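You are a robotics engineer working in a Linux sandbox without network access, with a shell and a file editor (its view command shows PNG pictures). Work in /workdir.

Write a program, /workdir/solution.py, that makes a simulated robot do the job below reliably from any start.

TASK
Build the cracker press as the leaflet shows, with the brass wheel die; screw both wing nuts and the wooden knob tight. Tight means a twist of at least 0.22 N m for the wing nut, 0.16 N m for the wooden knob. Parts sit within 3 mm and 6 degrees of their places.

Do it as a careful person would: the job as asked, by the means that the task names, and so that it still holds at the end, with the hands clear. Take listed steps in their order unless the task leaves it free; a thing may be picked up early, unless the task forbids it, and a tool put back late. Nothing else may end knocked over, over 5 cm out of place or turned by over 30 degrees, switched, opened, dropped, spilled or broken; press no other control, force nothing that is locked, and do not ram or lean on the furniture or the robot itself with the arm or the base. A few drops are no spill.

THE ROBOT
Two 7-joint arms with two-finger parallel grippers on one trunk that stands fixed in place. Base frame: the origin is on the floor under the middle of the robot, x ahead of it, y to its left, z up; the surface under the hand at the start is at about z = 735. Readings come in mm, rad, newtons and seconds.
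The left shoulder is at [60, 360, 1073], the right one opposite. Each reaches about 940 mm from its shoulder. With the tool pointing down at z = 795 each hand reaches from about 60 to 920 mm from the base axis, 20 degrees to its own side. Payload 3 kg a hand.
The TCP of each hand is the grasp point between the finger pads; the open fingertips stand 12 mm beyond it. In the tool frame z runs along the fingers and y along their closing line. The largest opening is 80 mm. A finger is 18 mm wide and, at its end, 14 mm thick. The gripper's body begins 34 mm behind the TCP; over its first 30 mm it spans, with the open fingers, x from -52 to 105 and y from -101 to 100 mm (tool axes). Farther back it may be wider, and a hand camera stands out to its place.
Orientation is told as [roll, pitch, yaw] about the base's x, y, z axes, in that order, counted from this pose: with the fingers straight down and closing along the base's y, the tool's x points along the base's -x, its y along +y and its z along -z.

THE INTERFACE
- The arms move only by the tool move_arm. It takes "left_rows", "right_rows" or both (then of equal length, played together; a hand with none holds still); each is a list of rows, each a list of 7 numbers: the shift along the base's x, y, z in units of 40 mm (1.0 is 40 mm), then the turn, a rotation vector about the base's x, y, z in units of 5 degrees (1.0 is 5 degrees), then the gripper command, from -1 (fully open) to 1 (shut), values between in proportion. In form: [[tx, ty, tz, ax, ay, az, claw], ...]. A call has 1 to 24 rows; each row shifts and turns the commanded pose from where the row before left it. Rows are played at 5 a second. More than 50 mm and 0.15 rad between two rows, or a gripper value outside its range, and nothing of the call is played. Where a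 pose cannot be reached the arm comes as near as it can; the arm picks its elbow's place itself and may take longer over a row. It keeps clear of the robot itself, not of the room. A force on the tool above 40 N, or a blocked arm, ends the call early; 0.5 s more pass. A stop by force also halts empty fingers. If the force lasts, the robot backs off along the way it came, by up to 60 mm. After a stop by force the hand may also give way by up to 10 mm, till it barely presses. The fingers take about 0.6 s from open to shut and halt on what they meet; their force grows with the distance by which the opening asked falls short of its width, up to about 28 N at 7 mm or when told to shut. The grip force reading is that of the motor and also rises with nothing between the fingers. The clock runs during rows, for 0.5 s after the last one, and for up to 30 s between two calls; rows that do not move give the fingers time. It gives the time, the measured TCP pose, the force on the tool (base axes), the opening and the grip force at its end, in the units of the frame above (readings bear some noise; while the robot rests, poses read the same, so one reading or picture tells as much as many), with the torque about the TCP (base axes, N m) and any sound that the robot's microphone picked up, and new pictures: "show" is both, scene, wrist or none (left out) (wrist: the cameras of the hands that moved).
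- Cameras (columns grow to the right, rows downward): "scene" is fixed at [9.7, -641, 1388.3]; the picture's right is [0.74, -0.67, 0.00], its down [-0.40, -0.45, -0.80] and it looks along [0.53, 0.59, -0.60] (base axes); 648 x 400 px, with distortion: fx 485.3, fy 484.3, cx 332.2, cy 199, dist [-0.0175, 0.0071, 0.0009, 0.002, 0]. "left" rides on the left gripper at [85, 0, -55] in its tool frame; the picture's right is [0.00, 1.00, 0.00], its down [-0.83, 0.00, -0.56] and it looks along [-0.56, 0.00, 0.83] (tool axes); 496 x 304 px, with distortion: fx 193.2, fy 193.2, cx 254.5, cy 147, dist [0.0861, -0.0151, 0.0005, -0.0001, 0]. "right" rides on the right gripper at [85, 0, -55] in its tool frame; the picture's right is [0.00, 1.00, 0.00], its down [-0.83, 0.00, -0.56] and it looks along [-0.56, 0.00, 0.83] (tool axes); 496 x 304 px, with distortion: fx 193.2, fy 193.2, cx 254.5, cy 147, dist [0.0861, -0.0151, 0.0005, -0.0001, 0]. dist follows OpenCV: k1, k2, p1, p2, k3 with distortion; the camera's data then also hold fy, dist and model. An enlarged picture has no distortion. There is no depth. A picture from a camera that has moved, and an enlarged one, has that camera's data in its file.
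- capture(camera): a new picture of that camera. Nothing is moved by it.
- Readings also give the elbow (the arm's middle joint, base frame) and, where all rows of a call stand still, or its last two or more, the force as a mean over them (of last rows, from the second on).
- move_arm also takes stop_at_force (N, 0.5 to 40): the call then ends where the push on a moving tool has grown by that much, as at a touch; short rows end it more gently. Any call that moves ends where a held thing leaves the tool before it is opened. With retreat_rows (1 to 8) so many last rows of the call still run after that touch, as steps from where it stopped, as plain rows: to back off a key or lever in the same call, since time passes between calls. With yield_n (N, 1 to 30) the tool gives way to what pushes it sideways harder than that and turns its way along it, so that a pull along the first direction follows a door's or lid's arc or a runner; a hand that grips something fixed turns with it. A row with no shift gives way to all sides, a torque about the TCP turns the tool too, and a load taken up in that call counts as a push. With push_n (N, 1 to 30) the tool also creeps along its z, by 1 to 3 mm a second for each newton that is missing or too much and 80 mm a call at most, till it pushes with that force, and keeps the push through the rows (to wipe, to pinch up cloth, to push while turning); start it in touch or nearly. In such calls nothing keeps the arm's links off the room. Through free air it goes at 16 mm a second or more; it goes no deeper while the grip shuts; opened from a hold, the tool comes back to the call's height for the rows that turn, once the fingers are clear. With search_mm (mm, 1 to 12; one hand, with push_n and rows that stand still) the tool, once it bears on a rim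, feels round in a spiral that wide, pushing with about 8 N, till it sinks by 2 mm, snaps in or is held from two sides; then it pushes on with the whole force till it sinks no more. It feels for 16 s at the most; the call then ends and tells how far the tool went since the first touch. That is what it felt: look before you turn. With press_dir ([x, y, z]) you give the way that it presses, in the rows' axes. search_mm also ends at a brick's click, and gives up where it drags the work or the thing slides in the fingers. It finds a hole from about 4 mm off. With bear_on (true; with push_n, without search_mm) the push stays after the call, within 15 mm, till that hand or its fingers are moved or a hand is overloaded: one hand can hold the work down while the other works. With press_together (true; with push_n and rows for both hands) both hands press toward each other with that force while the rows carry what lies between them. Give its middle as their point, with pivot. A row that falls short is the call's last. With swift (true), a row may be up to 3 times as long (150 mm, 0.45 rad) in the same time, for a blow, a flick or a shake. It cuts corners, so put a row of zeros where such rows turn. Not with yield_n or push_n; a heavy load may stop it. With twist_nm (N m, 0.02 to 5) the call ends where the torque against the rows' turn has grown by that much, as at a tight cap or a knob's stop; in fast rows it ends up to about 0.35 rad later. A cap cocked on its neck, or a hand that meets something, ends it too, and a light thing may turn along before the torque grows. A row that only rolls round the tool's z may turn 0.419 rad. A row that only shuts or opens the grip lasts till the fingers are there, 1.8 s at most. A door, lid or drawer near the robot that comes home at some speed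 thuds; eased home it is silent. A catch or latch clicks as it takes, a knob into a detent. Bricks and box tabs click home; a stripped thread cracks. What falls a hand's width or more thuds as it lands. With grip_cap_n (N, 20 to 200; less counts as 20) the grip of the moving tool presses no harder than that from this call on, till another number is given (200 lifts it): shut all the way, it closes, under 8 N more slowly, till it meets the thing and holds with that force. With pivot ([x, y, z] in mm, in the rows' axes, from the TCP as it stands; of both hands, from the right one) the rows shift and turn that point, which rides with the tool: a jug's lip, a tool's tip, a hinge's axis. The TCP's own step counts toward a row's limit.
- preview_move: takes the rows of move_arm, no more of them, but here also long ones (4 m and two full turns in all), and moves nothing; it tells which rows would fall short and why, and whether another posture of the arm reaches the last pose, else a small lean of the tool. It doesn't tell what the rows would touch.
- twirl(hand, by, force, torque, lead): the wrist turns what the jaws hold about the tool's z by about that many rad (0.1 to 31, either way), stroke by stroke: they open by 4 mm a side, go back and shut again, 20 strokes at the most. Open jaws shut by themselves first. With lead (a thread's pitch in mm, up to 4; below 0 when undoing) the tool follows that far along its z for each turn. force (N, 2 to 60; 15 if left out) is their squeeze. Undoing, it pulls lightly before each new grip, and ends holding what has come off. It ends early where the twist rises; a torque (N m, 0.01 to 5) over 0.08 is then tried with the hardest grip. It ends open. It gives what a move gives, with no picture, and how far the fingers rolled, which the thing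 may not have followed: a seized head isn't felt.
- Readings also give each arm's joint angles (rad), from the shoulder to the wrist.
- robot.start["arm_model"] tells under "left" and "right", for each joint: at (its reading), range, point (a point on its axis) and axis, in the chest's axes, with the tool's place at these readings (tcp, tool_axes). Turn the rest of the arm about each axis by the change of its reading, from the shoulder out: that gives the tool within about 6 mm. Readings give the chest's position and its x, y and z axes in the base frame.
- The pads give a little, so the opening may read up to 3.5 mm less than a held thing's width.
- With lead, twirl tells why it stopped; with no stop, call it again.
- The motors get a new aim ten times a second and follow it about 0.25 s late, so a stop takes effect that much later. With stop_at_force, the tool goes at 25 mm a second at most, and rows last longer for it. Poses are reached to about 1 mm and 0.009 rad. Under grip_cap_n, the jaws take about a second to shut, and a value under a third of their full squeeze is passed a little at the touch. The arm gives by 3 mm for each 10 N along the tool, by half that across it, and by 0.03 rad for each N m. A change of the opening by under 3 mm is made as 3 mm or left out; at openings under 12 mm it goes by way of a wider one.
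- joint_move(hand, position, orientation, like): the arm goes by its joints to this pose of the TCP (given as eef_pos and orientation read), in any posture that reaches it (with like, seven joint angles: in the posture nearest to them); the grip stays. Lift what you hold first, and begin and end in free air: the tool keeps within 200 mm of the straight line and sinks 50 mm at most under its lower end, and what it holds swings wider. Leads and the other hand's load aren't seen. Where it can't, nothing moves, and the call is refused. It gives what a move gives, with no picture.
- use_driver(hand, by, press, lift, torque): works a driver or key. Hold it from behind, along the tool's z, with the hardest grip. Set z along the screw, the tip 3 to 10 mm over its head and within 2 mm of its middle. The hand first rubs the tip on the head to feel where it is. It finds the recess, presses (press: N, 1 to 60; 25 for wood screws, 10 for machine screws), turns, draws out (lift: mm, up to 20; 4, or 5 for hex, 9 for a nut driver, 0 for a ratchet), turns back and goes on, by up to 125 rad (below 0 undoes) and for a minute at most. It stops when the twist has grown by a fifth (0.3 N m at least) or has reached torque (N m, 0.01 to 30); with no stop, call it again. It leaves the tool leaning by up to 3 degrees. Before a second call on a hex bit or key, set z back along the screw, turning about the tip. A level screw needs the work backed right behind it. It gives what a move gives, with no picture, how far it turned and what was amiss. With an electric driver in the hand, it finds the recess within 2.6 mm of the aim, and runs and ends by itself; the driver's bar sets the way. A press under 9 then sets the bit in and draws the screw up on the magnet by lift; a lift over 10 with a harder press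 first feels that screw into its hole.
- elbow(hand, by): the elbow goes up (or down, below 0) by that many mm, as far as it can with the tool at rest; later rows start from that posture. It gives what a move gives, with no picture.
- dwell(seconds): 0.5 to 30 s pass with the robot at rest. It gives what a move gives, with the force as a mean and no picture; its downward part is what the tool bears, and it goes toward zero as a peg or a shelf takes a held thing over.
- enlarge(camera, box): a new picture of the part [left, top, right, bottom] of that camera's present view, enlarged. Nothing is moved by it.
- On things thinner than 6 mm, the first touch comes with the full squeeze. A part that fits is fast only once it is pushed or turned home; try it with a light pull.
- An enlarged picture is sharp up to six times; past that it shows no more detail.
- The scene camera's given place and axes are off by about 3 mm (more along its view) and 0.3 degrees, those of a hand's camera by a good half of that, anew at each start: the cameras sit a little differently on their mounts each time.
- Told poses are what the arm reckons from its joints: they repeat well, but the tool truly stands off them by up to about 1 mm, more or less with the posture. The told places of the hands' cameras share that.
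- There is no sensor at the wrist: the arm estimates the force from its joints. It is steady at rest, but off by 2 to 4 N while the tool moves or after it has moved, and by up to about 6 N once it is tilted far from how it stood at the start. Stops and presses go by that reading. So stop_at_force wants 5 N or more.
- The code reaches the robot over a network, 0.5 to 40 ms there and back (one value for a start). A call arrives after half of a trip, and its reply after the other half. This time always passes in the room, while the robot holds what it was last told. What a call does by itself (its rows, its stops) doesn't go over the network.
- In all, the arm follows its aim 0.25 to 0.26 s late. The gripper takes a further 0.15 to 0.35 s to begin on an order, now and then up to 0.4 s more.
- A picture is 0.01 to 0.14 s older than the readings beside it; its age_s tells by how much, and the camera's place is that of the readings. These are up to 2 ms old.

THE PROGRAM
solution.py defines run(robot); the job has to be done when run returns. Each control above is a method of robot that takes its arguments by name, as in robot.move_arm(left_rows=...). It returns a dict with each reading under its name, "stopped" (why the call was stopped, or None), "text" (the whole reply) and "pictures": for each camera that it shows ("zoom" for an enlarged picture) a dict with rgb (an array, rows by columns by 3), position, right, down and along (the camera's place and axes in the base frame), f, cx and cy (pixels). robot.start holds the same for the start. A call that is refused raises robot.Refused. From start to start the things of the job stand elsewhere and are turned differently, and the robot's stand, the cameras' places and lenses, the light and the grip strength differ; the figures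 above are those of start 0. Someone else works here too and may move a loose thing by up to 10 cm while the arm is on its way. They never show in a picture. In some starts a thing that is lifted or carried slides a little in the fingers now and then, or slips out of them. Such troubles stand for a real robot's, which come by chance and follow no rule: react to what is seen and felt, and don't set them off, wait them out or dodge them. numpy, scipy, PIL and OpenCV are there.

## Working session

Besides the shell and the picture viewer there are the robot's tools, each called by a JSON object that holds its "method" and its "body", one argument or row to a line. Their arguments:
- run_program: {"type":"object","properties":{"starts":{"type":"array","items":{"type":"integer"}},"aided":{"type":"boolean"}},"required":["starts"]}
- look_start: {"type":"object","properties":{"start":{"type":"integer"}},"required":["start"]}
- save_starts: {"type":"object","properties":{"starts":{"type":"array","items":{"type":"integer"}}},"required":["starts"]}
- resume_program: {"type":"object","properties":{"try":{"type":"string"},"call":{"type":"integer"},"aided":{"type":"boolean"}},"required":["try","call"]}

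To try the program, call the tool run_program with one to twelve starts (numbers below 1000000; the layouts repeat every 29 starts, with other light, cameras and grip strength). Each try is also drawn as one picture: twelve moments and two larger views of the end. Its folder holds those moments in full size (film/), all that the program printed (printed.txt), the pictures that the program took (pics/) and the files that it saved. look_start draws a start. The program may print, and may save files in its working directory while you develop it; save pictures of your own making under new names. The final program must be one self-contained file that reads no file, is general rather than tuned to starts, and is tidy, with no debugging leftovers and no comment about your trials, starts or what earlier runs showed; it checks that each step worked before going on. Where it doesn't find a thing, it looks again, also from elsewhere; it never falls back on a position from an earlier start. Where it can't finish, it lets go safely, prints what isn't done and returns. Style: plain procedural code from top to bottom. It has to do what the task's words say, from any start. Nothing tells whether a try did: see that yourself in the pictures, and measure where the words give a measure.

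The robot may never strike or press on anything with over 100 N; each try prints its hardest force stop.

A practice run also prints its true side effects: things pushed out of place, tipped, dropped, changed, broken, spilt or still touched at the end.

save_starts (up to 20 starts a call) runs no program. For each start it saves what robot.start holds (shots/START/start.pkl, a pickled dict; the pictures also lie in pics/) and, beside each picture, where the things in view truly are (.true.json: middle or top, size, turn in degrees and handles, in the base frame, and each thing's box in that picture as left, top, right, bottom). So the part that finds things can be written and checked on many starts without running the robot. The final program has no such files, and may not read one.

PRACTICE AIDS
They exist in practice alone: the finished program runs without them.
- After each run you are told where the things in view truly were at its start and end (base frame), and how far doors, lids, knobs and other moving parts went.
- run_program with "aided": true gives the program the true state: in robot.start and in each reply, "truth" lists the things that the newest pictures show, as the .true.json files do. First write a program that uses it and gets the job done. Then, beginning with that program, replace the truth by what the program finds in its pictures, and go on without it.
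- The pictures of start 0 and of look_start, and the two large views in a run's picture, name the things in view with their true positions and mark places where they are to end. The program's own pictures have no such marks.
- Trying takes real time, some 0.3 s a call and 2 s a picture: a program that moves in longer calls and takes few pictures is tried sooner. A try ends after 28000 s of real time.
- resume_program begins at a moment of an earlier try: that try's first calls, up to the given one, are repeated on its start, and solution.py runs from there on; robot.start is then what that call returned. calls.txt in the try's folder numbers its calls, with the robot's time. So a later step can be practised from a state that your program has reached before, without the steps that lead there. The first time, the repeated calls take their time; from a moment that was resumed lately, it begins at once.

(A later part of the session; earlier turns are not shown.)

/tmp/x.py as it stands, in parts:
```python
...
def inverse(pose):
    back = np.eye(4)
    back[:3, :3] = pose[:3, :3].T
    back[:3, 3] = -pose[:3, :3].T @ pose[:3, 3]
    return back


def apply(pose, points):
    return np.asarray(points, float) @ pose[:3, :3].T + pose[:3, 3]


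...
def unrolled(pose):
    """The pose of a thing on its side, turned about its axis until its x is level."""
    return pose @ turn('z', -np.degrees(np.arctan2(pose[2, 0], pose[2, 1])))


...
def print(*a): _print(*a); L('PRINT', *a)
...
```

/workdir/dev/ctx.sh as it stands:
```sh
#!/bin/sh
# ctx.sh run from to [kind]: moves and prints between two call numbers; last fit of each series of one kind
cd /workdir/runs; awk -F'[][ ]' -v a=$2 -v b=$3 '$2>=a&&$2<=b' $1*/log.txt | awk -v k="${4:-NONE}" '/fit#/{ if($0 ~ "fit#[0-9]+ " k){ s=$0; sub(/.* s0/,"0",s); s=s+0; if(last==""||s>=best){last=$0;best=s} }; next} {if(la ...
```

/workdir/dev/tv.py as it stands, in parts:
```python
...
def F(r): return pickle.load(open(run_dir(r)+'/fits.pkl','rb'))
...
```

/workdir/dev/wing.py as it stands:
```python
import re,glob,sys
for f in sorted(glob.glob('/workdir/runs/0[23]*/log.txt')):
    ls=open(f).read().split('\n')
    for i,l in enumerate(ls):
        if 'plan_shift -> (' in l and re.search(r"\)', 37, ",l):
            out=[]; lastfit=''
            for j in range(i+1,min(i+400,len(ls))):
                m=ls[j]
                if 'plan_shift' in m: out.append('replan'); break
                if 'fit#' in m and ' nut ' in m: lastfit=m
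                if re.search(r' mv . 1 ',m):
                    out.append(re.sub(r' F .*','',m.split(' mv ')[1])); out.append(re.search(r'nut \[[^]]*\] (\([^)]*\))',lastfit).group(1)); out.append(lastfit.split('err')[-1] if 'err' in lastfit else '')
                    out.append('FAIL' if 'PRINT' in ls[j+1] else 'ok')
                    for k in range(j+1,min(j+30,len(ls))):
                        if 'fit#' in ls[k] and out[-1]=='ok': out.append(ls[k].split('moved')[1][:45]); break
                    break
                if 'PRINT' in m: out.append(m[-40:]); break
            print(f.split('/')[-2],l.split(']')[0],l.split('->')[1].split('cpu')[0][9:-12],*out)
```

View /workdir/dev/m.png

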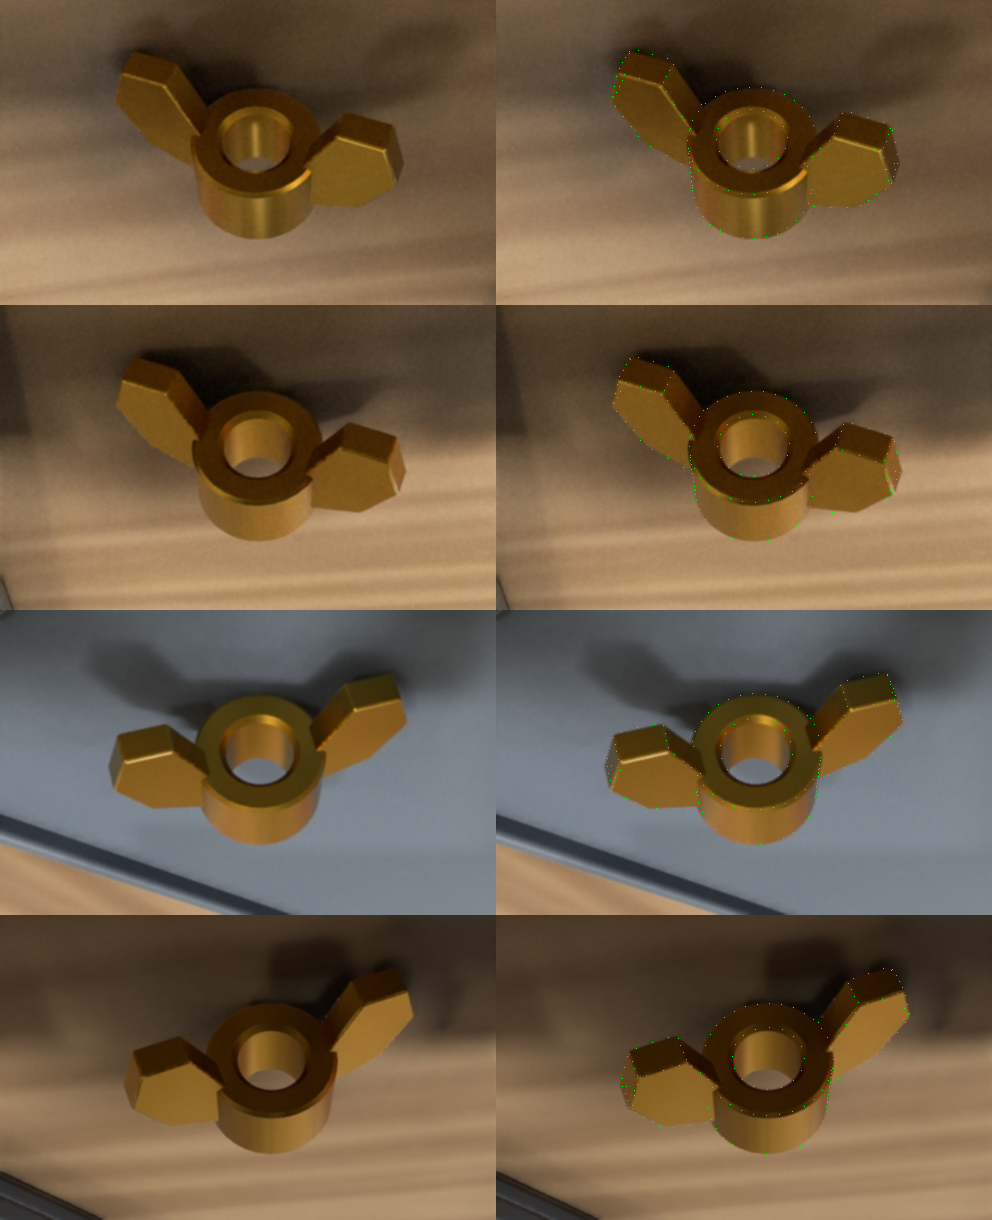

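```bash
cd /workdir/dev; cat > wing2.py <<'E'
from tv import *
import re
for fn in sorted(glob.glob('/workdir/runs/03[2-7]*/log.txt')):
    r=fn.split('/')[-2]; ls=open(fn).read().split('\n')
    try: f=F(r)
    except: continue
    for i,l in enumerate(ls):
        if 'plan_shift -> (' in l and re.search(r"\)', 37, ",l):
            lean=90-float(re.search(r't([\d.]+)\)',l).group(1)); last=None
            if lean<0: continue
            for j in range(i+1,min(i+400,len(ls))):
                m=ls[j]
                if 'plan_shift' in m or 'PRINT' in m: break
                if 'fit#' in m and ' nut ' in m: last=int(re.search(r'fit#(\d+)',m).group(1))
                if re.search(r' mv . 1 ',m):
                    if last>=len(f): break
                    c=[x for x in f if x['kind']=='nut' and x['views']==f[last]['views']]; b=max(c,key=lambda x:x['score']); p=b['out']
                    x,y,z,yaw,t=map(float,re.search(r'\((\S+) (\S+) (\S+) y(\S+) t(\S+)\)',ls[j-1]).groups()); w=re.search(r' w(\S+)',m).group(1)
                    roll=np.degrees(np.arcsin(p[2,0])); u=unrolled(p); loc=apply(inverse(u),(x,y,z)); floor=735 if z<754 else 741
                    tip=z-12.5*np.cos(np.radians(t))-9*np.sin(np.radians(t))-floor; far=loc[2]-12.5*np.sin(np.radians(t))+9*np.cos(np.radians(t))
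                    print(r,'lean %.0f roll %5.1f side %4.1f corner along %.1f up %.1f'%(t,roll,loc[0]*np.sign(roll),far,tip),'w',w,'FAIL' if 'PRINT' in ls[j+1] else ''); break
E
python3 wing2.py
```

```text
032_start45 lean 26 roll   2.5 side  0.1 corner along 14.8 up 0.4 w 36.8 
032_start46 lean 38 roll -19.3 side  0.6 corner along 14.7 up 0.1 w 34.9 
032_start46 lean 17 roll -20.0 side  0.5 corner along 16.2 up 0.1 w 34.6 
032_start46 lean 22 roll   3.7 side  0.3 corner along 15.0 up 0.7 w 36.4 
032_start46 lean 18 roll -20.0 side -0.5 corner along 16.1 up 0.7 w 34.9 
032_start47 lean 18 roll  -0.3 side  0.3 corner along 14.9 up 0.8 w 36.2 
032_start47 lean 26 roll -14.6 side -0.3 corner along 15.3 up 0.0 w 35.4 
033_start30 lean 26 roll -20.4 side -0.3 corner along 14.5 up 1.5 w 35.3 
033_start30 lean 19 roll  13.2 side  0.3 corner along 15.7 up 0.2 w 36.3 
033_start30 lean 25 roll   3.6 side  0.1 corner along 15.7 up 0.4 w 36.6 
033_start31 lean 18 roll  -1.9 side -0.2 corner along 15.4 up 0.2 w 36.8 
033_start32 lean 17 roll  14.6 side -0.0 corner along 15.6 up 0.1 w 36.1 
033_start32 lean 26 roll -14.9 side -1.0 corner along 16.0 up 0.1 w 36.1 
033_start75 lean 38 roll -19.6 side  0.0 corner along 14.8 up 0.5 w 35.1 
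033_start75 lean 25 roll -14.0 side  0.4 corner along 16.3 up 0.4 w 35.6 
033_start76 lean 17 roll  -0.0 side  0.1 corner along 14.9 up 0.2 w 36.5 
033_start77 lean 30 roll  20.0 side -0.6 corner along 15.2 up 0.9 w 34.8 
033_start77 lean 26 roll  20.1 side -0.1 corner along 15.2 up 0.2 w 34.8 
034_start35 lean 26 roll  14.7 side  0.0 corner along 15.2 up 0.6 w 36.0 
034_start35 lean 30 roll -14.4 side  0.1 corner along 15.8 up 0.4 w 36.0 
034_start36 lean 30 roll -20.3 side  0.2 corner along 15.0 up -0.0 w 34.7 
034_start36 lean 25 roll  15.2 side -0.7 corner along 14.1 up 1.4 w 35.4 
034_start37 lean 38 roll -14.4 side -0.5 corner along 15.0 up 0.2 w 36.2 
034_start44 lean 18 roll  14.5 side  0.4 corner along 15.2 up 0.9 w 35.9 
034_start75 lean 39 roll -19.8 side -0.5 corner along 15.3 up 0.7 w 34.9 
034_start75 lean 25 roll -19.8 side -0.1 corner along 15.7 up 0.6 w 35.1 
037_start58 lean 36 roll -14.0 side  0.1 corner along 15.6 up -0.3 w 35.8 
037_start60 lean 18 roll -14.6 side  0.3 corner along 15.3 up 0.5 w 35.6 
037_start62 lean 18 roll  20.2 side -0.3 corner along 16.7 up -0.2 w 34.9 
037_start62 lean 21 roll -20.1 side -0.3 corner along 15.1 up 0.9 w 0.0 FAIL
037_start62 lean 26 roll -20.7 side -0.2 corner along 14.9 up 0.7 w 15.5 FAIL
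037_start62 lean 22 roll  14.6 side  0.3 corner along 15.5 up 0.7 w 35.1 
037_start63 lean 22 roll  20.3 side  0.4 corner along 15.3 up 0.1 w 35.3 
037_start63 lean 18 roll  -6.1 side -0.0 corner along 15.3 up 0.2 w 36.4 
037_start66 lean 18 roll  15.1 side  0.2 corner along 15.2 up 0.5 w 35.4 
037_start66 lean 25 roll -20.3 side -0.2 corner along 15.3 up 1.3 w 34.7 
037_start68 lean 26 roll -20.4 side -0.3 corner along 15.0 up -0.2 w 35.4 
037_start68 lean 18 roll  -5.5 side  0.1 corner along 14.6 up 1.1 w 36.7 
037_start68 lean 28 roll -20.5 side -0.4 corner along 15.1 up 1.2 w 35.4 
037_start68 lean 30 roll  -0.2 side -0.6 corner along 15.4 up 0.2 w 36.7 
037_start69 lean 18 roll -14.6 side -0.0 corner along 14.7 up 0.0 w 35.3 
037_start69 lean 30 roll  14.6 side -0.7 corner along 14.4 up 0.4 w 0.0 FAIL
037_start69 lean 17 roll  14.3 side -0.1 corner along 15.8 up 0.4 w 35.6 
037_start74 lean 26 roll  20.5 side  0.4 corner along 15.7 up 1.4 w 15.8 FAIL
```

```bash
cd /workdir/dev; ./ctx.sh 037_start68 398 600 "nut" 170 | grep -v "look_at_seat\|find nut\|10[12][0-9]\.[0-9] y" | cut -c1-160 | head -150
```

```text
[398 783s]    mv r 1 (503.1 -330.2 755.7 y133.7 t26.2) w35.4 q7 -159   
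[399 784s]    mv r 4 (502.9 -330.0 786.0 y133.7 t26.2) w35.4 q7 -157 {25}  
[400 784s] fit#979 nut [158] (493.8 -320.9 779.7 h43.9 t90.3) moved [-0.5  0.3  0.3] s0.78 err [ 0.1 -0.5 -0.3] yaw 45 tilt 90
[400 784s] plan_put right -> ((5.9), '(498.5 -332.1 745.0 h-14.5 t14.0)') cpu 0.4
[401 790s]    mv r 19 (498.1 -328.8 919.5 y95.4 t46.9) w7.1 q7 -38  STOP the held thing left the tool; the commanded pose is now the measured o thud
[401 790s] PRINT nut: the nut slipped out of the fingers
[402 791s]    mv r 1 (498.2 -328.7 919.3 y95.5 t46.9) w19.0 q7 -38   
[403 792s]    mv r 6 (498.2 -328.5 959.1 y95.4 t46.8) w19.0 q7 -43   
[410 806s] fit#988 nut [159, 160, 161] (579.6 -44.4 908.8 h61.6 t0.0) moved [-2.1  0.  -0.2] s0.47 err [137.6 194.6 170.3] yaw -75 tilt 125
[410 806s] fit#996 nut [159, 160, 161] (581.3 -45.6 912.8 h42.1 t0.0) moved [-1.1 -0.6 -2.2] s0.08 err [139.3 193.4 174.3] yaw -75 tilt 125
[410 806s] find_anyhow -> ('(512.9 -369.2 741.0 h79.5 t0.0)', (0.36462535159223025)) cpu 6.8
[416 824s] fit#1016 nut [162, 163, 164] (581.7 -44.4 909.0 h-156.9 t0.0) moved [0. 0. 0.] s0.00 err [139.7 194.6 170.5] yaw -75 tilt 125
[416 824s] fit#1028 nut [162, 163, 164] (581.7 -44.4 921.0 h-166.9 t0.0) moved [0. 0. 0.] s0.00 err [139.7 194.6 182.5] yaw -75 tilt 125
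[416 824s] find_anyhow -> ('(512.5 -369.0 741.0 h81.3 t0.0)', (0.41210992908146743)) cpu 3.5
[417 830s]    mv r 8 (512.6 -369.2 912.5 y81.3 t0.1) w30.6 q7 -82   
[418 830s] fit#1032 nut [165] (513.0 -369.0 741.0 h79.1 t0.0) moved [-0.3 -0.  -0. ] s0.70 err [-0.  -0.   0.5] yaw 79 tilt 0
[419 836s]    mv r 9 (512.6 -369.3 800.3 y81.3 t0.1) w30.6 q7 -86   
[420 836s] fit#1097 nut [166] (512.4 -369.1 741.0 h79.3 t0.0) moved [3.2 0.  0. ] s0.78 err [-0.6 -0.1  0.5] yaw 79 tilt 0
[421 840s]    mv r 3 (512.5 -368.7 780.0 y79.5 t0.1) w30.6 q7 -85   
[422 841s]    mv r 5 (512.4 -369.3 757.9 y79.5 t0.2) w30.6 q7 -85 {7.0}  
[423 842s]    mv r 1 (512.4 -369.3 757.9 y79.5 t0.2) w16.3 q7 -85   
[424 844s]    mv r 4 (512.4 -368.6 788.0 y79.5 t0.2) w16.3 q7 -84 {25}  
[425 848s]    mv r 18 (580.9 -9.9 989.3 y91.1 t0.1) w16.3 q7 -54   
[428 852s]    mv r 13 (547.8 -37.1 969.2 y165.9 t0.2) w16.3 q7 -128   
[431 852s] fit#1117 nut [169, 171] (545.5 -36.6 951.1 h165.5 t0.8) moved [2.1 0.  1.2] s0.68 err [-1.4  0.4 -1.4] yaw 166 tilt 0
[432 855s]    mv r 6 (582.9 -44.9 955.3 y166.3 t0.3) w16.3 q7 -131   
[434 856s]    mv r 2 (583.0 -45.0 948.1 y166.3 t0.3) w16.3 q7 -131   
[435 858s]    mv r 7 (582.4 -44.5 933.7 y166.3 t0.3) w16.3 q7 -131 {12}  
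[436 861s]    mv r 8 (581.5 -44.4 933.0 y-14.3 t0.2) w16.3 q7 43 {'twist_nm': 0.5, 'push_n': 6}  
[437 862s]    mv r 1 (581.5 -44.5 933.0 y-14.4 t0.2) w46.2 q7 43   
[438 865s]    mv r 9 (581.9 -44.9 930.5 y166.4 t0.2) w46.2 q7 -129   
[439 865s]    mv r 1 (581.8 -44.9 931.8 y165.9 t0.1) w46.2 q7 -128   
[440 867s]    mv r 1 (581.8 -44.5 931.8 y165.9 t0.1) w16.3 q7 -128   
[441 870s]    mv r 8 (581.5 -44.5 931.0 y-14.0 t0.3) w16.3 q7 44 {'twist_nm': 0.5, 'push_n': 6}  
[442 871s]    mv r 1 (581.5 -44.6 931.0 y-14.0 t0.3) w46.2 q7 44   
[443 874s]    mv r 9 (581.7 -43.6 928.9 y166.7 t0.3) w46.2 q7 -127   
[444 874s]    mv r 1 (582.1 -44.6 930.2 y165.8 t0.3) w46.2 q7 -127   
[445 876s]    mv r 1 (582.1 -44.6 930.2 y165.7 t0.3) w16.3 q7 -127   
[446 879s]    mv r 8 (581.4 -44.5 929.4 y-14.0 t0.4) w16.0 q7 45 {'twist_nm': 0.5, 'push_n': 6}  
[447 880s]    mv r 1 (581.5 -44.5 929.4 y-14.0 t0.4) w46.2 q7 45   
[448 883s]    mv r 9 (581.3 -44.2 929.0 y166.6 t0.2) w46.2 q7 -127   
[449 884s]    mv r 1 (581.4 -44.5 929.9 y166.1 t0.4) w46.2 q7 -127   
[450 885s]    mv r 1 (581.4 -44.4 929.9 y166.1 t0.4) w16.0 q7 -127   
[451 888s]    mv r 8 (581.8 -44.6 929.4 y-14.1 t0.3) w16.0 q7 45 {'twist_nm': 0.5}  
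[452 889s]    mv r 1 (581.8 -44.5 929.3 y-14.0 t0.3) w45.9 q7 45   
[453 891s]    mv r 9 (581.3 -44.0 930.8 y166.3 t0.3) w45.9 q7 -127   
[454 892s]    mv r 1 (581.7 -44.9 930.8 y165.7 t0.3) w45.9 q7 -127   
[455 894s]    mv r 1 (581.7 -44.8 930.8 y165.7 t0.3) w16.0 q7 -126   
[456 896s]    mv r 8 (581.3 -44.6 930.2 y-14.1 t0.2) w16.0 q7 45 {'twist_nm': 0.5}  
[457 897s]    mv r 1 (581.9 -44.5 930.9 y-13.6 t0.2) w45.9 q7 44   
[458 900s]    mv r 9 (581.7 -44.2 930.3 y166.8 t0.1) w45.9 q7 -127   
[459 900s]    mv r 1 (581.9 -44.8 930.2 y166.2 t0.1) w45.9 q7 -127   
[460 902s]    mv r 1 (581.9 -44.8 930.2 y165.8 t0.1) w16.0 q7 -127   
[461 904s]    mv r 8 (580.9 -44.7 929.4 y-14.4 t0.1) w16.0 q7 45 {'twist_nm': 0.5}  
[462 906s]    mv r 1 (580.9 -44.7 929.5 y-14.6 t0.1) w45.9 q7 46   
[463 908s]    mv r 9 (581.1 -45.0 930.1 y166.3 t0.2) w45.9 q7 -127   
[464 909s]    mv r 1 (581.1 -45.0 930.0 y166.0 t0.3) w45.9 q7 -126   
[465 911s]    mv r 1 (581.8 -44.8 930.2 y166.0 t0.1) w16.0 q7 -126   
[466 914s]    mv r 8 (581.0 -44.8 929.4 y-14.1 t0.1) w16.0 q7 46 {'twist_nm': 0.5}  
[467 915s]    mv r 1 (581.4 -44.6 929.9 y-14.1 t0.1) w45.9 q7 46   
[468 918s]    mv r 9 (581.3 -45.1 929.3 y166.4 t0.3) w45.9 q7 -127   
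[469 918s]    mv r 1 (581.2 -44.7 929.3 y165.9 t0.3) w45.9 q7 -126   
[470 920s]    mv r 1 (581.2 -44.8 929.2 y165.9 t0.1) w16.0 q7 -126   
[471 922s]    mv r 8 (581.6 -44.8 928.6 y-13.9 t0.1) w16.0 q7 45 {'twist_nm': 0.5}  
[472 923s]    mv r 1 (581.7 -44.8 928.7 y-13.9 t0.1) w45.9 q7 45   
[473 926s]    mv r 9 (581.9 -45.5 928.5 y166.6 t0.2) w45.9 q7 -127   
[474 926s]    mv r 1 (581.5 -44.8 928.4 y166.1 t0.1) w45.9 q7 -127   
[475 928s]    mv r 1 (581.5 -44.8 928.4 y166.1 t0.1) w16.0 q7 -127   
[476 930s]    mv r 8 (581.7 -44.9 927.9 y-14.0 t0.2) w16.0 q7 45 {'twist_nm': 0.5}  
[477 931s]    mv r 1 (581.6 -44.7 928.9 y-14.1 t0.2) w45.9 q7 45   
[478 933s]    mv r 9 (581.2 -44.2 927.9 y166.2 t0.5) w45.9 q7 -125   
[479 934s]    mv r 1 (581.4 -44.6 927.4 y165.9 t0.3) w45.9 q7 -126   
[480 935s]    mv r 1 (581.3 -44.7 927.6 y165.9 t0.3) w16.0 q7 -126   
[481 938s]    mv r 8 (581.5 -44.8 927.0 y-14.0 t0.1) w16.0 q7 45 {'twist_nm': 0.5}  
[482 939s]    mv r 1 (581.5 -44.8 927.0 y-13.9 t0.1) w45.9 q7 45   
[483 941s]    mv r 9 (581.6 -44.7 927.2 y166.4 t0.2) w45.9 q7 -127   
[484 942s]    mv r 1 (581.3 -45.1 927.1 y166.1 t0.3) w45.9 q7 -126   
[485 943s]    mv r 1 (581.4 -44.8 927.1 y166.1 t0.3) w16.0 q7 -126   
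[486 950s]    mv r 24 (581.0 -44.8 926.6 y-13.9 t0.5) w16.0 q7 45 {'twist_nm': 0.5}  
[487 952s]    mv r 1 (581.2 -44.7 927.5 y-13.9 t0.5) w45.9 q7 45   
[488 954s]    mv r 9 (581.7 -44.7 927.5 y166.2 t0.2) w45.9 q7 -126   
[489 955s]    mv r 1 (581.4 -44.2 927.5 y165.9 t0.2) w45.9 q7 -126   
[490 956s]    mv r 1 (581.3 -44.6 927.5 y165.8 t0.1) w15.6 q7 -126   
[491 961s]    mv r 24 (581.6 -44.6 927.6 y60.3 t0.0) w16.0 q7 -26 {'twist_nm': 0.5} STOP the torque grew by the amount asked; the commanded pose is now the mea 
[491 961s] 
[492 962s]    mv r 16 (581.5 -44.7 927.6 y58.7 t0.0) w16.3 q7 -24 {'twist_nm': 0.5} STOP the torque grew by the amount asked; the commanded pose is now the mea 
[492 962s] 
[493 963s]    mv r 1 (581.5 -44.7 927.6 y58.8 t0.0) w28.2 q7 -24   
[494 965s]    mv r 5 (581.4 -44.9 977.7 y58.8 t0.0) w28.2 q7 -25   
[495 965s] fit#1128 nut [173] (581.6 -44.7 909.1 h-87.5 t0.0) moved [-0.2 -0.2  0.1] s0.77 err [ 0.6  0.3 -0.4] yaw -87 tilt 0
[495 965s] ==== checkpoint 10 real 1996
[495 965s] plan_put right -> ((6.3), '(473.5 -107.1 740.1 h75.0 t22.0)') cpu 0.8
[495 965s] plan_shift -> ('right', '(0.0 6.7 10.3 y90.0 t72.0)', 37, True) cpu 1.5
[496 969s]    mv r 10 (444.7 -243.9 914.9 y14.2 t17.8) w50.3 q7 1   
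[497 969s] fit#1138 nut [174] (451.3 -236.6 746.6 h-73.4 t90.0) moved [-2.  -2.5 -2.7] s0.44 err [-0.8 -0.6 -2.4] yaw -75 tilt 125
[498 974s]    mv r 9 (440.2 -239.5 795.4 y15.8 t18.1) w50.3 q7 108   
[499 974s] fit#1164 nut [175] (451.1 -235.9 749.3 h-72.8 t90.0) moved [-0.   0.4  0.1] s0.41 err [-1.   0.   0.3] yaw -75 tilt 125
[499 974s] PRINT nut: the nut is not where it was
[500 976s]    mv r 1 (440.3 -239.4 795.6 y15.8 t18.1) w62.2 q7 108   
[501 978s]    mv r 6 (440.5 -240.0 835.6 y15.9 t18.2) w62.2 q7 84   
[507 989s] fit#1187 nut [176, 177, 178] (664.3 31.3 909.0 h-157.4 t0.0) moved [0. 0. 0.] s0.00 err [83.3 76.3 -0.5] yaw -87 tilt 0
[507 989s] fit#1199 nut [176, 177, 178] (664.3 31.3 921.0 h-167.4 t0.0) moved [0. 0. 0.] s0.00 err [83.3 76.3 11.5] yaw -87 tilt 0
[507 989s] find_anyhow -> ('(451.6 -237.9 749.2 h-75.7 t90.0)', (0.3487105796141168)) cpu 3.5
[513 1004s] fit#1208 nut [179, 180, 181] (664.3 31.3 909.0 h-157.4 t0.0) moved [0. 0. 0.] s0.00 err [83.3 76.3 -0.5] yaw -87 tilt 0
[513 1004s] fit#1220 nut [179, 180, 181] (664.3 31.3 921.0 h-167.4 t0.0) moved [0. 0. 0.] s0.00 err [83.3 76.3 11.5] yaw -87 tilt 0
[513 1004s] find_anyhow -> ('(452.1 -237.5 749.2 h-74.5 t90.0)', (0.34302820061651984)) cpu 3.7
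[513 1004s] fit#1229 nut [176, 177, 178] (664.3 31.3 909.0 h-157.4 t0.0) moved [0. 0. 0.] s0.00 err [83.3 76.3 -0.5] yaw -87 tilt 0
[513 1004s] fit#1241 nut [176, 177, 178] (664.3 31.3 921.0 h-167.4 t0.0) moved [0. 0. 0.] s0.00 err [83.3 76.3 11.5] yaw -87 tilt 0
[513 1004s] find_anyhow -> ('(428.6 -259.6 738.8 h18.1 t0.0)', (0.09826017133964413)) cpu 2.9
[519 1022s] fit#1250 nut [182, 183, 184] (664.3 31.3 909.0 h-157.4 t0.0) moved [0. 0. 0.] s0.00 err [83.3 76.3 -0.5] yaw -87 tilt 0
[519 1022s] fit#1262 nut [182, 183, 184] (664.3 31.3 921.0 h-167.4 t0.0) moved [0. 0. 0.] s0.00 err [83.3 76.3 11.5] yaw -87 tilt 0
[519 1022s] find_anyhow -> ('(451.7 -237.4 749.3 h-74.5 t90.1)', (0.3295701552929679)) cpu 3.8
[520 1028s]    mv l 6 (429.5 299.0 1039.8 y-0.2 t12.1) w79.6 q7 5   
[522 1031s]    mv r 15 (429.6 -299.7 1039.4 y0.1 t12.0) w79.9 q7 9   
[524 1033s]    mv l 6 (520.6 169.9 1040.0 y-0.0 t15.1) w79.6 q7 19   
[526 1035s]    mv r 6 (520.4 -169.0 1039.5 y0.0 t14.9) w79.9 q7 19   
[528 1037s]    mv l 8 (610.1 390.6 1040.6 y-0.1 t14.8) w79.6 q7 -2   
[530 1040s]    mv r 8 (610.2 -390.1 1039.8 y-0.0 t14.9) w79.9 q7 -4   
[532 1042s]    mv l 8 (720.3 219.7 1040.3 y-0.2 t12.1) w79.6 q7 13   
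[534 1044s]    mv r 8 (719.4 -219.7 1040.4 y-0.0 t12.1) w79.9 q7 10   
[535 1044s] fit#1263 nut [176, 177, 178, 185, 186, 187, 188, 189, 190, 191, 192] (667.2 32.4 909.2 h47.8 t0.0) moved [2.9 1.1 0.2] s0.25 err [86.2 77.4 -0.3] ya
[535 1044s] fit#1279 nut [176, 177, 178, 185, 186, 187, 188, 189, 190, 191, 192] (667.0 30.5 918.6 h66.5 t0.0) moved [ 0.  -2.9 -2.4] s0.23 err [86.  75.5  9.1]
[535 1044s] find_anyhow -> ('(455.8 -223.6 743.4 h-122.3 t90.0)', (0.0998463296563322)) cpu 18.8
[536 1066s]    mv l 11 (459.7 429.9 1030.0 y-0.0 t0.2) w79.6 q7 -10   
[542 1075s] fit#1292 nut [193, 194, 195] (664.3 31.3 909.0 h-157.4 t0.0) moved [0. 0. 0.] s0.00 err [83.3 76.3 -0.5] yaw -87 tilt 0
[542 1075s] fit#1304 nut [193, 194, 195] (664.3 31.3 921.0 h-167.4 t0.0) moved [0. 0. 0.] s0.00 err [83.3 76.3 11.5] yaw -87 tilt 0
[542 1075s] find_anyhow -> ('(452.2 -236.8 749.3 h-75.0 t90.0)', (0.35335501706186584)) cpu 4.1
[543 1081s]    mv l 9 (719.6 380.0 1039.4 y0.3 t11.9) w79.6 q7 -1   
[545 1085s]    mv r 15 (719.6 -380.1 1039.4 y0.1 t12.3) w79.9 q7 -8   
[547 1087s]    mv l 8 (640.7 169.5 1040.2 y-0.1 t12.0) w79.6 q7 18   
[549 1089s]    mv r 8 (640.2 -169.1 1040.1 y0.0 t12.1) w79.9 q7 12   
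[551 1092s]    mv l 8 (539.9 380.2 1040.2 y-0.0 t9.9) w79.6 q7 -2   
[553 1094s]    mv r 8 (539.8 -380.4 1040.1 y-0.2 t10.1) w79.9 q7 -1   
[555 1096s]    mv l 9 (400.1 179.6 1039.8 y0.1 t8.0) w79.6 q7 19   
[557 1099s]    mv r 9 (399.7 -180.5 1040.6 y0.2 t7.9) w79.9 q7 28   
[558 1099s] fit#1307 nut [176, 177, 178, 185, 186, 187, 188, 189, 190, 191, 192, 196, 197, 198, 199, 200, 201, 202, 203] (663.6 31.7 909.0 h83.9 t0.0) moved [-0
[558 1099s] fit#1321 nut [176, 177, 178, 185, 186, 187, 188, 189, 190, 191, 192, 196, 197, 198, 199, 200, 201, 202, 203] (665.2 32.2 921.4 h69.0 t0.0) moved [ 1
[558 1099s] find_anyhow -> ('(585.9 41.0 807.1 h62.9 t0.0)', (0.09940782993472413)) cpu 26.9
[565 1138s] fit#1330 nut [204, 205, 206] (663.9 32.6 908.9 h122.3 t0.0) moved [-0.4  1.3 -0.1] s0.11 err [82.9 77.6 -0.6] yaw -87 tilt 0
[565 1138s] fit#1340 nut [204, 205, 206] (672.9 32.1 909.0 h147.8 t0.0) moved [-2.5  1.2  0. ] s0.68 err [91.9 77.1 -0.5] yaw -87 tilt 0
[565 1138s] find_anyhow -> ('(630.3 -63.3 814.6 h171.6 t90.0)', (0.07239012512307126)) cpu 4.3
[565 1138s] fit#1351 nut [176, 177, 178, 185, 186, 187, 188, 189, 190, 191, 192, 196, 197, 198, 199, 200, 201, 202, 203] (663.6 31.7 909.0 h83.9 t0.0) moved [-0
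[565 1138s] fit#1365 nut [176, 177, 178, 185, 186, 187, 188, 189, 190, 191, 192, 196, 197, 198, 199, 200, 201, 202, 203] (665.2 32.2 921.4 h69.0 t0.0) moved [ 1
[565 1138s] find_anyhow -> ('(783.0 169.9 746.8 h174.5 t90.0)', (0.09563137165875434)) cpu 27.4
[571 1179s] fit#1378 nut [207, 208, 209] (664.3 31.3 909.0 h-157.4 t0.0) moved [0. 0. 0.] s0.00 err [83.3 76.3 -0.5] yaw -87 tilt 0
[571 1179s] fit#1390 nut [207, 208, 209] (664.3 31.3 921.0 h-167.4 t0.0) moved [0. 0. 0.] s0.00 err [83.3 76.3 11.5] yaw -87 tilt 0
[571 1179s] find_anyhow -> ('(664.3 31.3 909.0 h42.6 t0.0)', 0.0) cpu 1.6
[571 1179s] plan_put left -> ((6.0), '(473.5 -257.1 743.4 h105.0 t10.0)') cpu 0.2
[571 1179s] plan_shift -> ('left', '(0.0 7.4 13.5 y90.0 t60.0)', 37, True) cpu 1.3
[572 1186s]    mv l 16 (438.7 -239.7 915.6 y15.2 t29.9) w49.6 q7 103   
```

```bash
cd /workdir/dev; sed -n 175,262p p2_vision.py; grep -n LYING p*.py; sed -e "s/', 37, /', 1[36], /" wing.py > wing3.py; python3 wing3.py | cut -c1-230 | awk '{print}' | sed 's/ yaw [-0-9]* / /; s/ok .*/ok/' | cut -c1-170
```

```text
    return pose, score


def colour_match(model, pose, views, others=()):
    """How well the places of a model's face have its colour in the views, from 0 to 1; fairly well if all are hidden.
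    Steel may mirror any colour."""
    points, found = face_of(model, pose), []
    for view in views:
        seen = points[in_sight(view, points, list(others))]
        if len(seen):
            found.append(likeness(pick(view['rgb'], project(view, seen)[0][None])[0], model['colour']))
    return max(np.concatenate(found).mean(), 0.4 * (model['colour'] == 'steel')) if found else 0.7


def from_above(views, height, colour, area):
    """The views laid on a level plane and averaged: maps of a colour and of the edges' directions (angle doubled)."""
    x, y = np.meshgrid(np.arange(*area[:2], CELL), np.arange(*area[2:], CELL), indexing='ij')
    cells = np.stack([x, y, np.full_like(x, height)], -1).astype(np.float32)
    maps, total = 0.0, 0.05
    for view in views:
        pixels, depth = project(view, cells)
        pixels = np.clip(pixels, -9, 9999)
        clear = cv2.erode(pick(view['clear'], pixels), np.ones((3, 3), np.uint8)) * (depth > 20)
        weight = clear * np.minimum(view['f'] * CELL / np.maximum(depth, 20), 1.5) ** 3
        rgb = pick(view['rgb'], pixels)
        gx, gy = cv2.Sobel(rgb, -1, 0, 1) / 8, cv2.Sobel(rgb, -1, 1, 0) / 8
        energy = (gx * gx + gy * gy).sum(2) + 0.004
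        layers = [likeness(rgb, colour), (gx * gx - gy * gy).sum(2) / energy, (2 * gx * gy).sum(2) / energy]
        maps, total = maps + weight * np.array(layers), total + weight
    return cells, (maps / total).astype(np.float32)


def stencil(points, values):
    """Values at level places as a square kernel of map cells."""
    cells = np.round(points[:, :2] / CELL).astype(int)
    n = np.abs(cells).max()
    kernel = np.zeros((2 * n + 1, 2 * n + 1), np.float32)
    np.add.at(kernel, tuple((cells + n).T), values / len(points))
    return kernel


def candidates(model, rest, views, area, taken, count):
    """The poses, away from the points taken, where the views look most like the top of a model that rests so."""
    face = face_of(model, rest)
    edges = outline(model, inverse(rest)[:3, :3] @ (0, 0, 2000))
    points, directions = apply(rest, edges[:, :3]), edges[:, 3:] @ rest[:3, :3].T
    height = np.median(face[:, 2])
    off_level = np.abs(points[:, 2] - height) + 99 * (np.abs(directions[:, 2]) > 0.5)
    near = off_level < max(9, np.percentile(off_level, 10) + 1)
    points, normals = points[near], np.arctan2(directions[near, 0], -directions[near, 1])
    cells, (colour, *field) = from_above(views, height, model['colour'], area)
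    first, last = model['yaws'] if tilt(rest) < 45 or tilt(rest) > 135 else (0, 360)
    yaws = np.arange(first, last + 1, np.clip(400 / np.abs(points[:, :2]).max(), 2, 30))
    scores = []
    for yaw in yaws:
        doubled = 2 * (normals + np.radians(yaw))
        edge = sum(cv2.filter2D(layer, -1, stencil(apply(turn('z', yaw), points), part(doubled)))
                   for layer, part in zip(field, (np.cos, np.sin)))
        tint = cv2.filter2D(colour, -1, stencil(apply(turn('z', yaw), face), np.ones(len(face))))
        scores.append(tint * (np.maximum(edge, 0) + (0.02 if model['colour'] in ('steel', 'white') else 0.3)))
    best, found = np.max(scores, 0), []
    if len(taken):
        best[cKDTree(taken[:, :2]).query(cells[..., :2], distance_upper_bound=8)[0] < 8] = 0
    for _ in range(count):
        i, j = np.unravel_index(best.argmax(), best.shape)
        if best[i, j] > 0.02:
            found.append(shift(*cells[i, j, :2]) @ turn('z', yaws[np.argmax([s[i, j] for s in scores])]) @ rest)
        best[np.hypot(*(cells[..., :2] - cells[i, j, :2]).T).T < 0.7 * np.abs(points[:, :2]).max() + 8] = 0
    return found


def freedom_of(kind, pose, slack):
    """How far a resting thing's pose may be off, in its level axes, if its place is known to within slack."""
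    if kind == 'top plate' and pose[2, 3] > TABLE + 150:
        return [slack, slack, 0.5, 0, 0, slack]
    lying = tilt(pose) > 45
    sway = 5 if kind in ('holder', 'top plate') or lying and kind != 'nut' else 0
    return [slack, slack, min(slack, 5), sway, 12 if lying else sway, 2 * slack * (lying or SHAPES[kind]['period'] > 0)]


def floors():
    return [thing for thing in now.things if thing['kind'] in FLOORS and (thing['built'] or 'tray' in thing['kind'])]


def floor_at(points, but=None):
    """The height of what lies under points: a part of the press, a tray's floor or the table."""
    height, points = TABLE, np.asarray(points)
    for thing in floors():
p2_vision.py:17:LYING = {'nut': 90, 'ring': 90, 'black spacer': 90, 'white spacer': 90, 'barrel': 90, 'die': 90, 'dish': 90,
p2_vision.py:282:    return unrolled(pose) if 45 < tilt(pose) < 135 and kind in LYING else pose, score
p2_vision.py:292:        rests += [spin @ resting(kind, LYING[kind], floor_at(head)) for spin in turns_of(36)]
p4_look.py:145:        toppled = kind in LYING and (thorough or tilt(before) > 45)
p4_look.py:146:        rests = rests_of(kind, thing['level'], (0, LYING[kind]) if toppled else None)
p7_shift.py:65:    pose = min(swings, key=lambda pose: (abs(tilt(pose) - LYING.get(kind, 90)) + 30 * abs(pose[2, 0])) // 4)
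p8_seek.py:23:        leans = (0, LYING[kind]) if kind in LYING else (0,)
032_start45 [499 905s , '(0.0 15.0 5.9 y0.0 t90.2)', r 1 (360.9 -208.1 764.4 y119.5 t0.4) w11.6 (364.8 -203.5 752.6 h-59.1 t90.0)  [-1.2  2.2  3.6] tilt 90 ok
032_start46 [523 973s , '(0.0 15.0 6.2 y90.0 t89.1)', r 1 (398.3 -167.5 765.0 y101.1 t0.2) w14.0 (396.7 -162.4 750.1 h10.5 t88.7)  [0.5 0.3 0.3] tilt 90 ok
032_start46 [560 1047s , '(-0.0 15.0 5.9 y-180.0 t90.3)', r 1 (438.1 -167.7 764.7 y68.8 t0.3) w11.5 (432.3 -165.6 749.4 h68.9 t90.2)  [ 1.1  1.6 -0.6] tilt 90 ok
033_start30 [370 599s , '(0.0 15.0 6.0 y90.0 t89.9)', r 1 (432.3 -199.2 758.3 y39.4 t0.1) w14.2 (436.3 -195.3 743.2 h-51.0 t89.8)  [0.1 1.1 0.2] tilt 90 ok
033_start31 [376 597s , '(-0.0 15.0 6.0 y-0.0 t90.0)', r 1 (541.7 -227.2 758.0 y115.3 t0.2) w11.8 (535.8 -229.9 743.2 h115.0 t90.0)  [-0.7 -0.5  0.3] tilt 90 ok
033_start32 [257 377s , '(-0.0 15.0 6.0 y0.0 t90.0)', r 1 (509.6 -178.3 763.8 y71.3 t0.2) w11.7 (516.2 -178.2 752.8 h-108.1 t90.1)  [0.3 2.  3.8] tilt 90 ok
033_start75 [354 549s , '(0.0 15.0 6.1 y90.0 t89.7)', r 1 (401.8 -167.7 764.7 y98.4 t0.3) w14.1 (400.8 -161.8 749.2 h8.4 t90.1)  [-0.6 -0.2  0.2] tilt 90 ok
033_start76 [374 607s , '(-0.0 15.0 6.0 y90.0 t90.2)', r 1 (660.5 -168.0 758.3 y51.8 t0.2) w14.3 (664.0 -163.0 743.4 h-38.3 t90.2)  [0.5 0.8 0.3] tilt 90 ok
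033_start77 [364 568s , '(0.0 15.0 5.7 y90.0 t91.1)',  nut: the nut is not between the fingers
033_start77 [379 594s , '(0.0 15.0 5.7 y90.0 t91.0)',  nut: the nut is not between the fingers
033_start77 [404 649s , '(-5.0 15.0 5.9 y-180.0 t90.2)', r 1 (492.6 -292.6 758.0 y-1.3 t0.1) w11.4 (498.2 -287.0 743.5 h-1.7 t90.4)  [-0.1  0.5  0.4] tilt 90 ok
034_start35 [250 363s , '(0.0 15.0 6.0 y0.0 t89.9)', r 1 (554.2 -399.0 764.4 y26.1 t0.2) w11.7 (551.3 -393.6 749.3 h26.4 t89.8)  [-0.1 -0.  -0.6] tilt 90 ok
034_start35 [366 589s , '(-0.0 15.0 6.0 y180.0 t89.8)', r 1 (525.5 -284.0 764.7 y45.4 t0.7) w11.7 (528.0 -290.2 749.4 h-135.1 t90.4)  [-0.4 -0.7 -0.7] tilt 90 ok
034_start36 [427 730s , '(0.0 15.0 6.0 y90.0 t90.0)', r 1 (506.1 -310.0 765.2 y3.5 t0.2) w13.9 (511.7 -309.9 749.2 h-86.4 t89.9)  [ 1.3  0.4 -0.7] tilt 90 ok
034_start37 [266 414s  '(5.0 15.0 6.0 y-180.0 t90.0)', l 1 (552.4 -201.6 764.6 y-59.3 t0.2) w11.5 (549.7 -209.4 749.2 h120.8 t89.7)  [ 0.7 -0.   0.2] tilt 90 ok
034_start37 [601 1301s  '(-0.0 15.0 6.4 y0.0 t88.5)', l 1 (552.6 -185.8 765.0 y-99.5 t0.0) w11.5 (558.4 -186.3 749.1 h-98.8 t88.3)  [ 0.  -0.6  0.4] tilt 90 ok
034_start44 [363 591s , '(0.0 15.0 6.0 y-180.0 t90.1)', r 1 (663.8 -431.9 764.7 y75.3 t0.1) w11.6 (658.0 -430.0 749.3 h76.7 t90.1)  [0.2 0.6 0.3] tilt 90 ok
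034_start75 [364 579s , '(0.0 15.0 6.1 y90.0 t89.7)', r 1 (401.7 -167.5 764.7 y98.0 t0.2) w14.1 (400.9 -161.8 749.3 h8.1 t89.9)  [-0.6 -0.2 -0.7] tilt 90 ok
037_start58 [354 593s , '(0.0 15.0 6.0 y-90.0 t90.0)', r 1 (510.6 -457.9 765.3 y8.0 t0.1) w13.6 (504.4 -458.3 749.2 h98.2 t90.0)  [-0.2 -0.8  0.2] tilt 90 ok
037_start60 [568 1362s , '(0.0 15.0 6.0 y180.0 t90.1)', r 1 (541.8 -227.1 758.5 y115.0 t0.2) w11.5 (536.1 -229.7 743.3 h114.9 t90.0)  [-0.3  0.7  0.3] tilt 90 ok
037_start62 [380 644s , '(0.0 15.0 6.1 y-0.0 t89.8)', r 1 (695.4 -97.0 758.4 y112.6 t0.1) w11.5 (690.4 -99.3 743.3 h112.7 t89.8)  [ 0.1 -0.3  0.3] tilt 90 ok
037_start66 [395 723s  '(5.0 15.0 6.3 y180.0 t88.8)', l 1 (552.4 -201.7 764.5 y-51.1 t0.5) w11.6 (550.5 -210.0 749.1 h129.2 t88.5)  [ 0.6 -0.4  0.3] tilt 90 ok
037_start66 [449 986s  '(0.0 15.0 6.0 y-180.0 t90.1)', l 1 (579.6 2.5 758.5 y5.0 t0.3) w12.6 (577.5 8.3 743.3 h19.7 t90.3)  [ 1.   0.4 -0.7] tilt 90 ok
037_start68 [374 719s , '(0.0 15.0 6.0 y-180.0 t90.0)', r 1 (464.5 -281.7 764.3 y-16.9 t0.3) w11.6 (466.1 -276.5 749.3 h-17.0 t89.9)  [ 0.  -0.5 -0.6] tilt 90 ok
037_start69 [438 744s , '(-0.0 15.0 6.0 y90.0 t90.1)', r 1 (755.6 -306.5 769.3 y-67.2 t0.3) w0.0 (756.9 -312.1 749.2 h-157.4 t90.1)  [-0.1  0.6  0.2] tilt 125 FAIL
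037_start69 [467 818s , '(0.0 15.0 6.2 y180.0 t89.3)', r 1 (771.4 -334.8 764.7 y23.0 t0.3) w11.6 (773.5 -340.2 749.2 h-156.9 t89.1)  [-0.6 -0.6  0.3] tilt 90 ok
037_start74 [337 543s , '(0.0 15.0 6.0 y0.0 t90.2)', r 1 (361.4 -209.4 765.1 y119.4 t0.4) w11.6 (366.4 -206.1 749.3 h-60.5 t89.8)  [ 0.2 -0.3  0.3] tilt 90 ok
```

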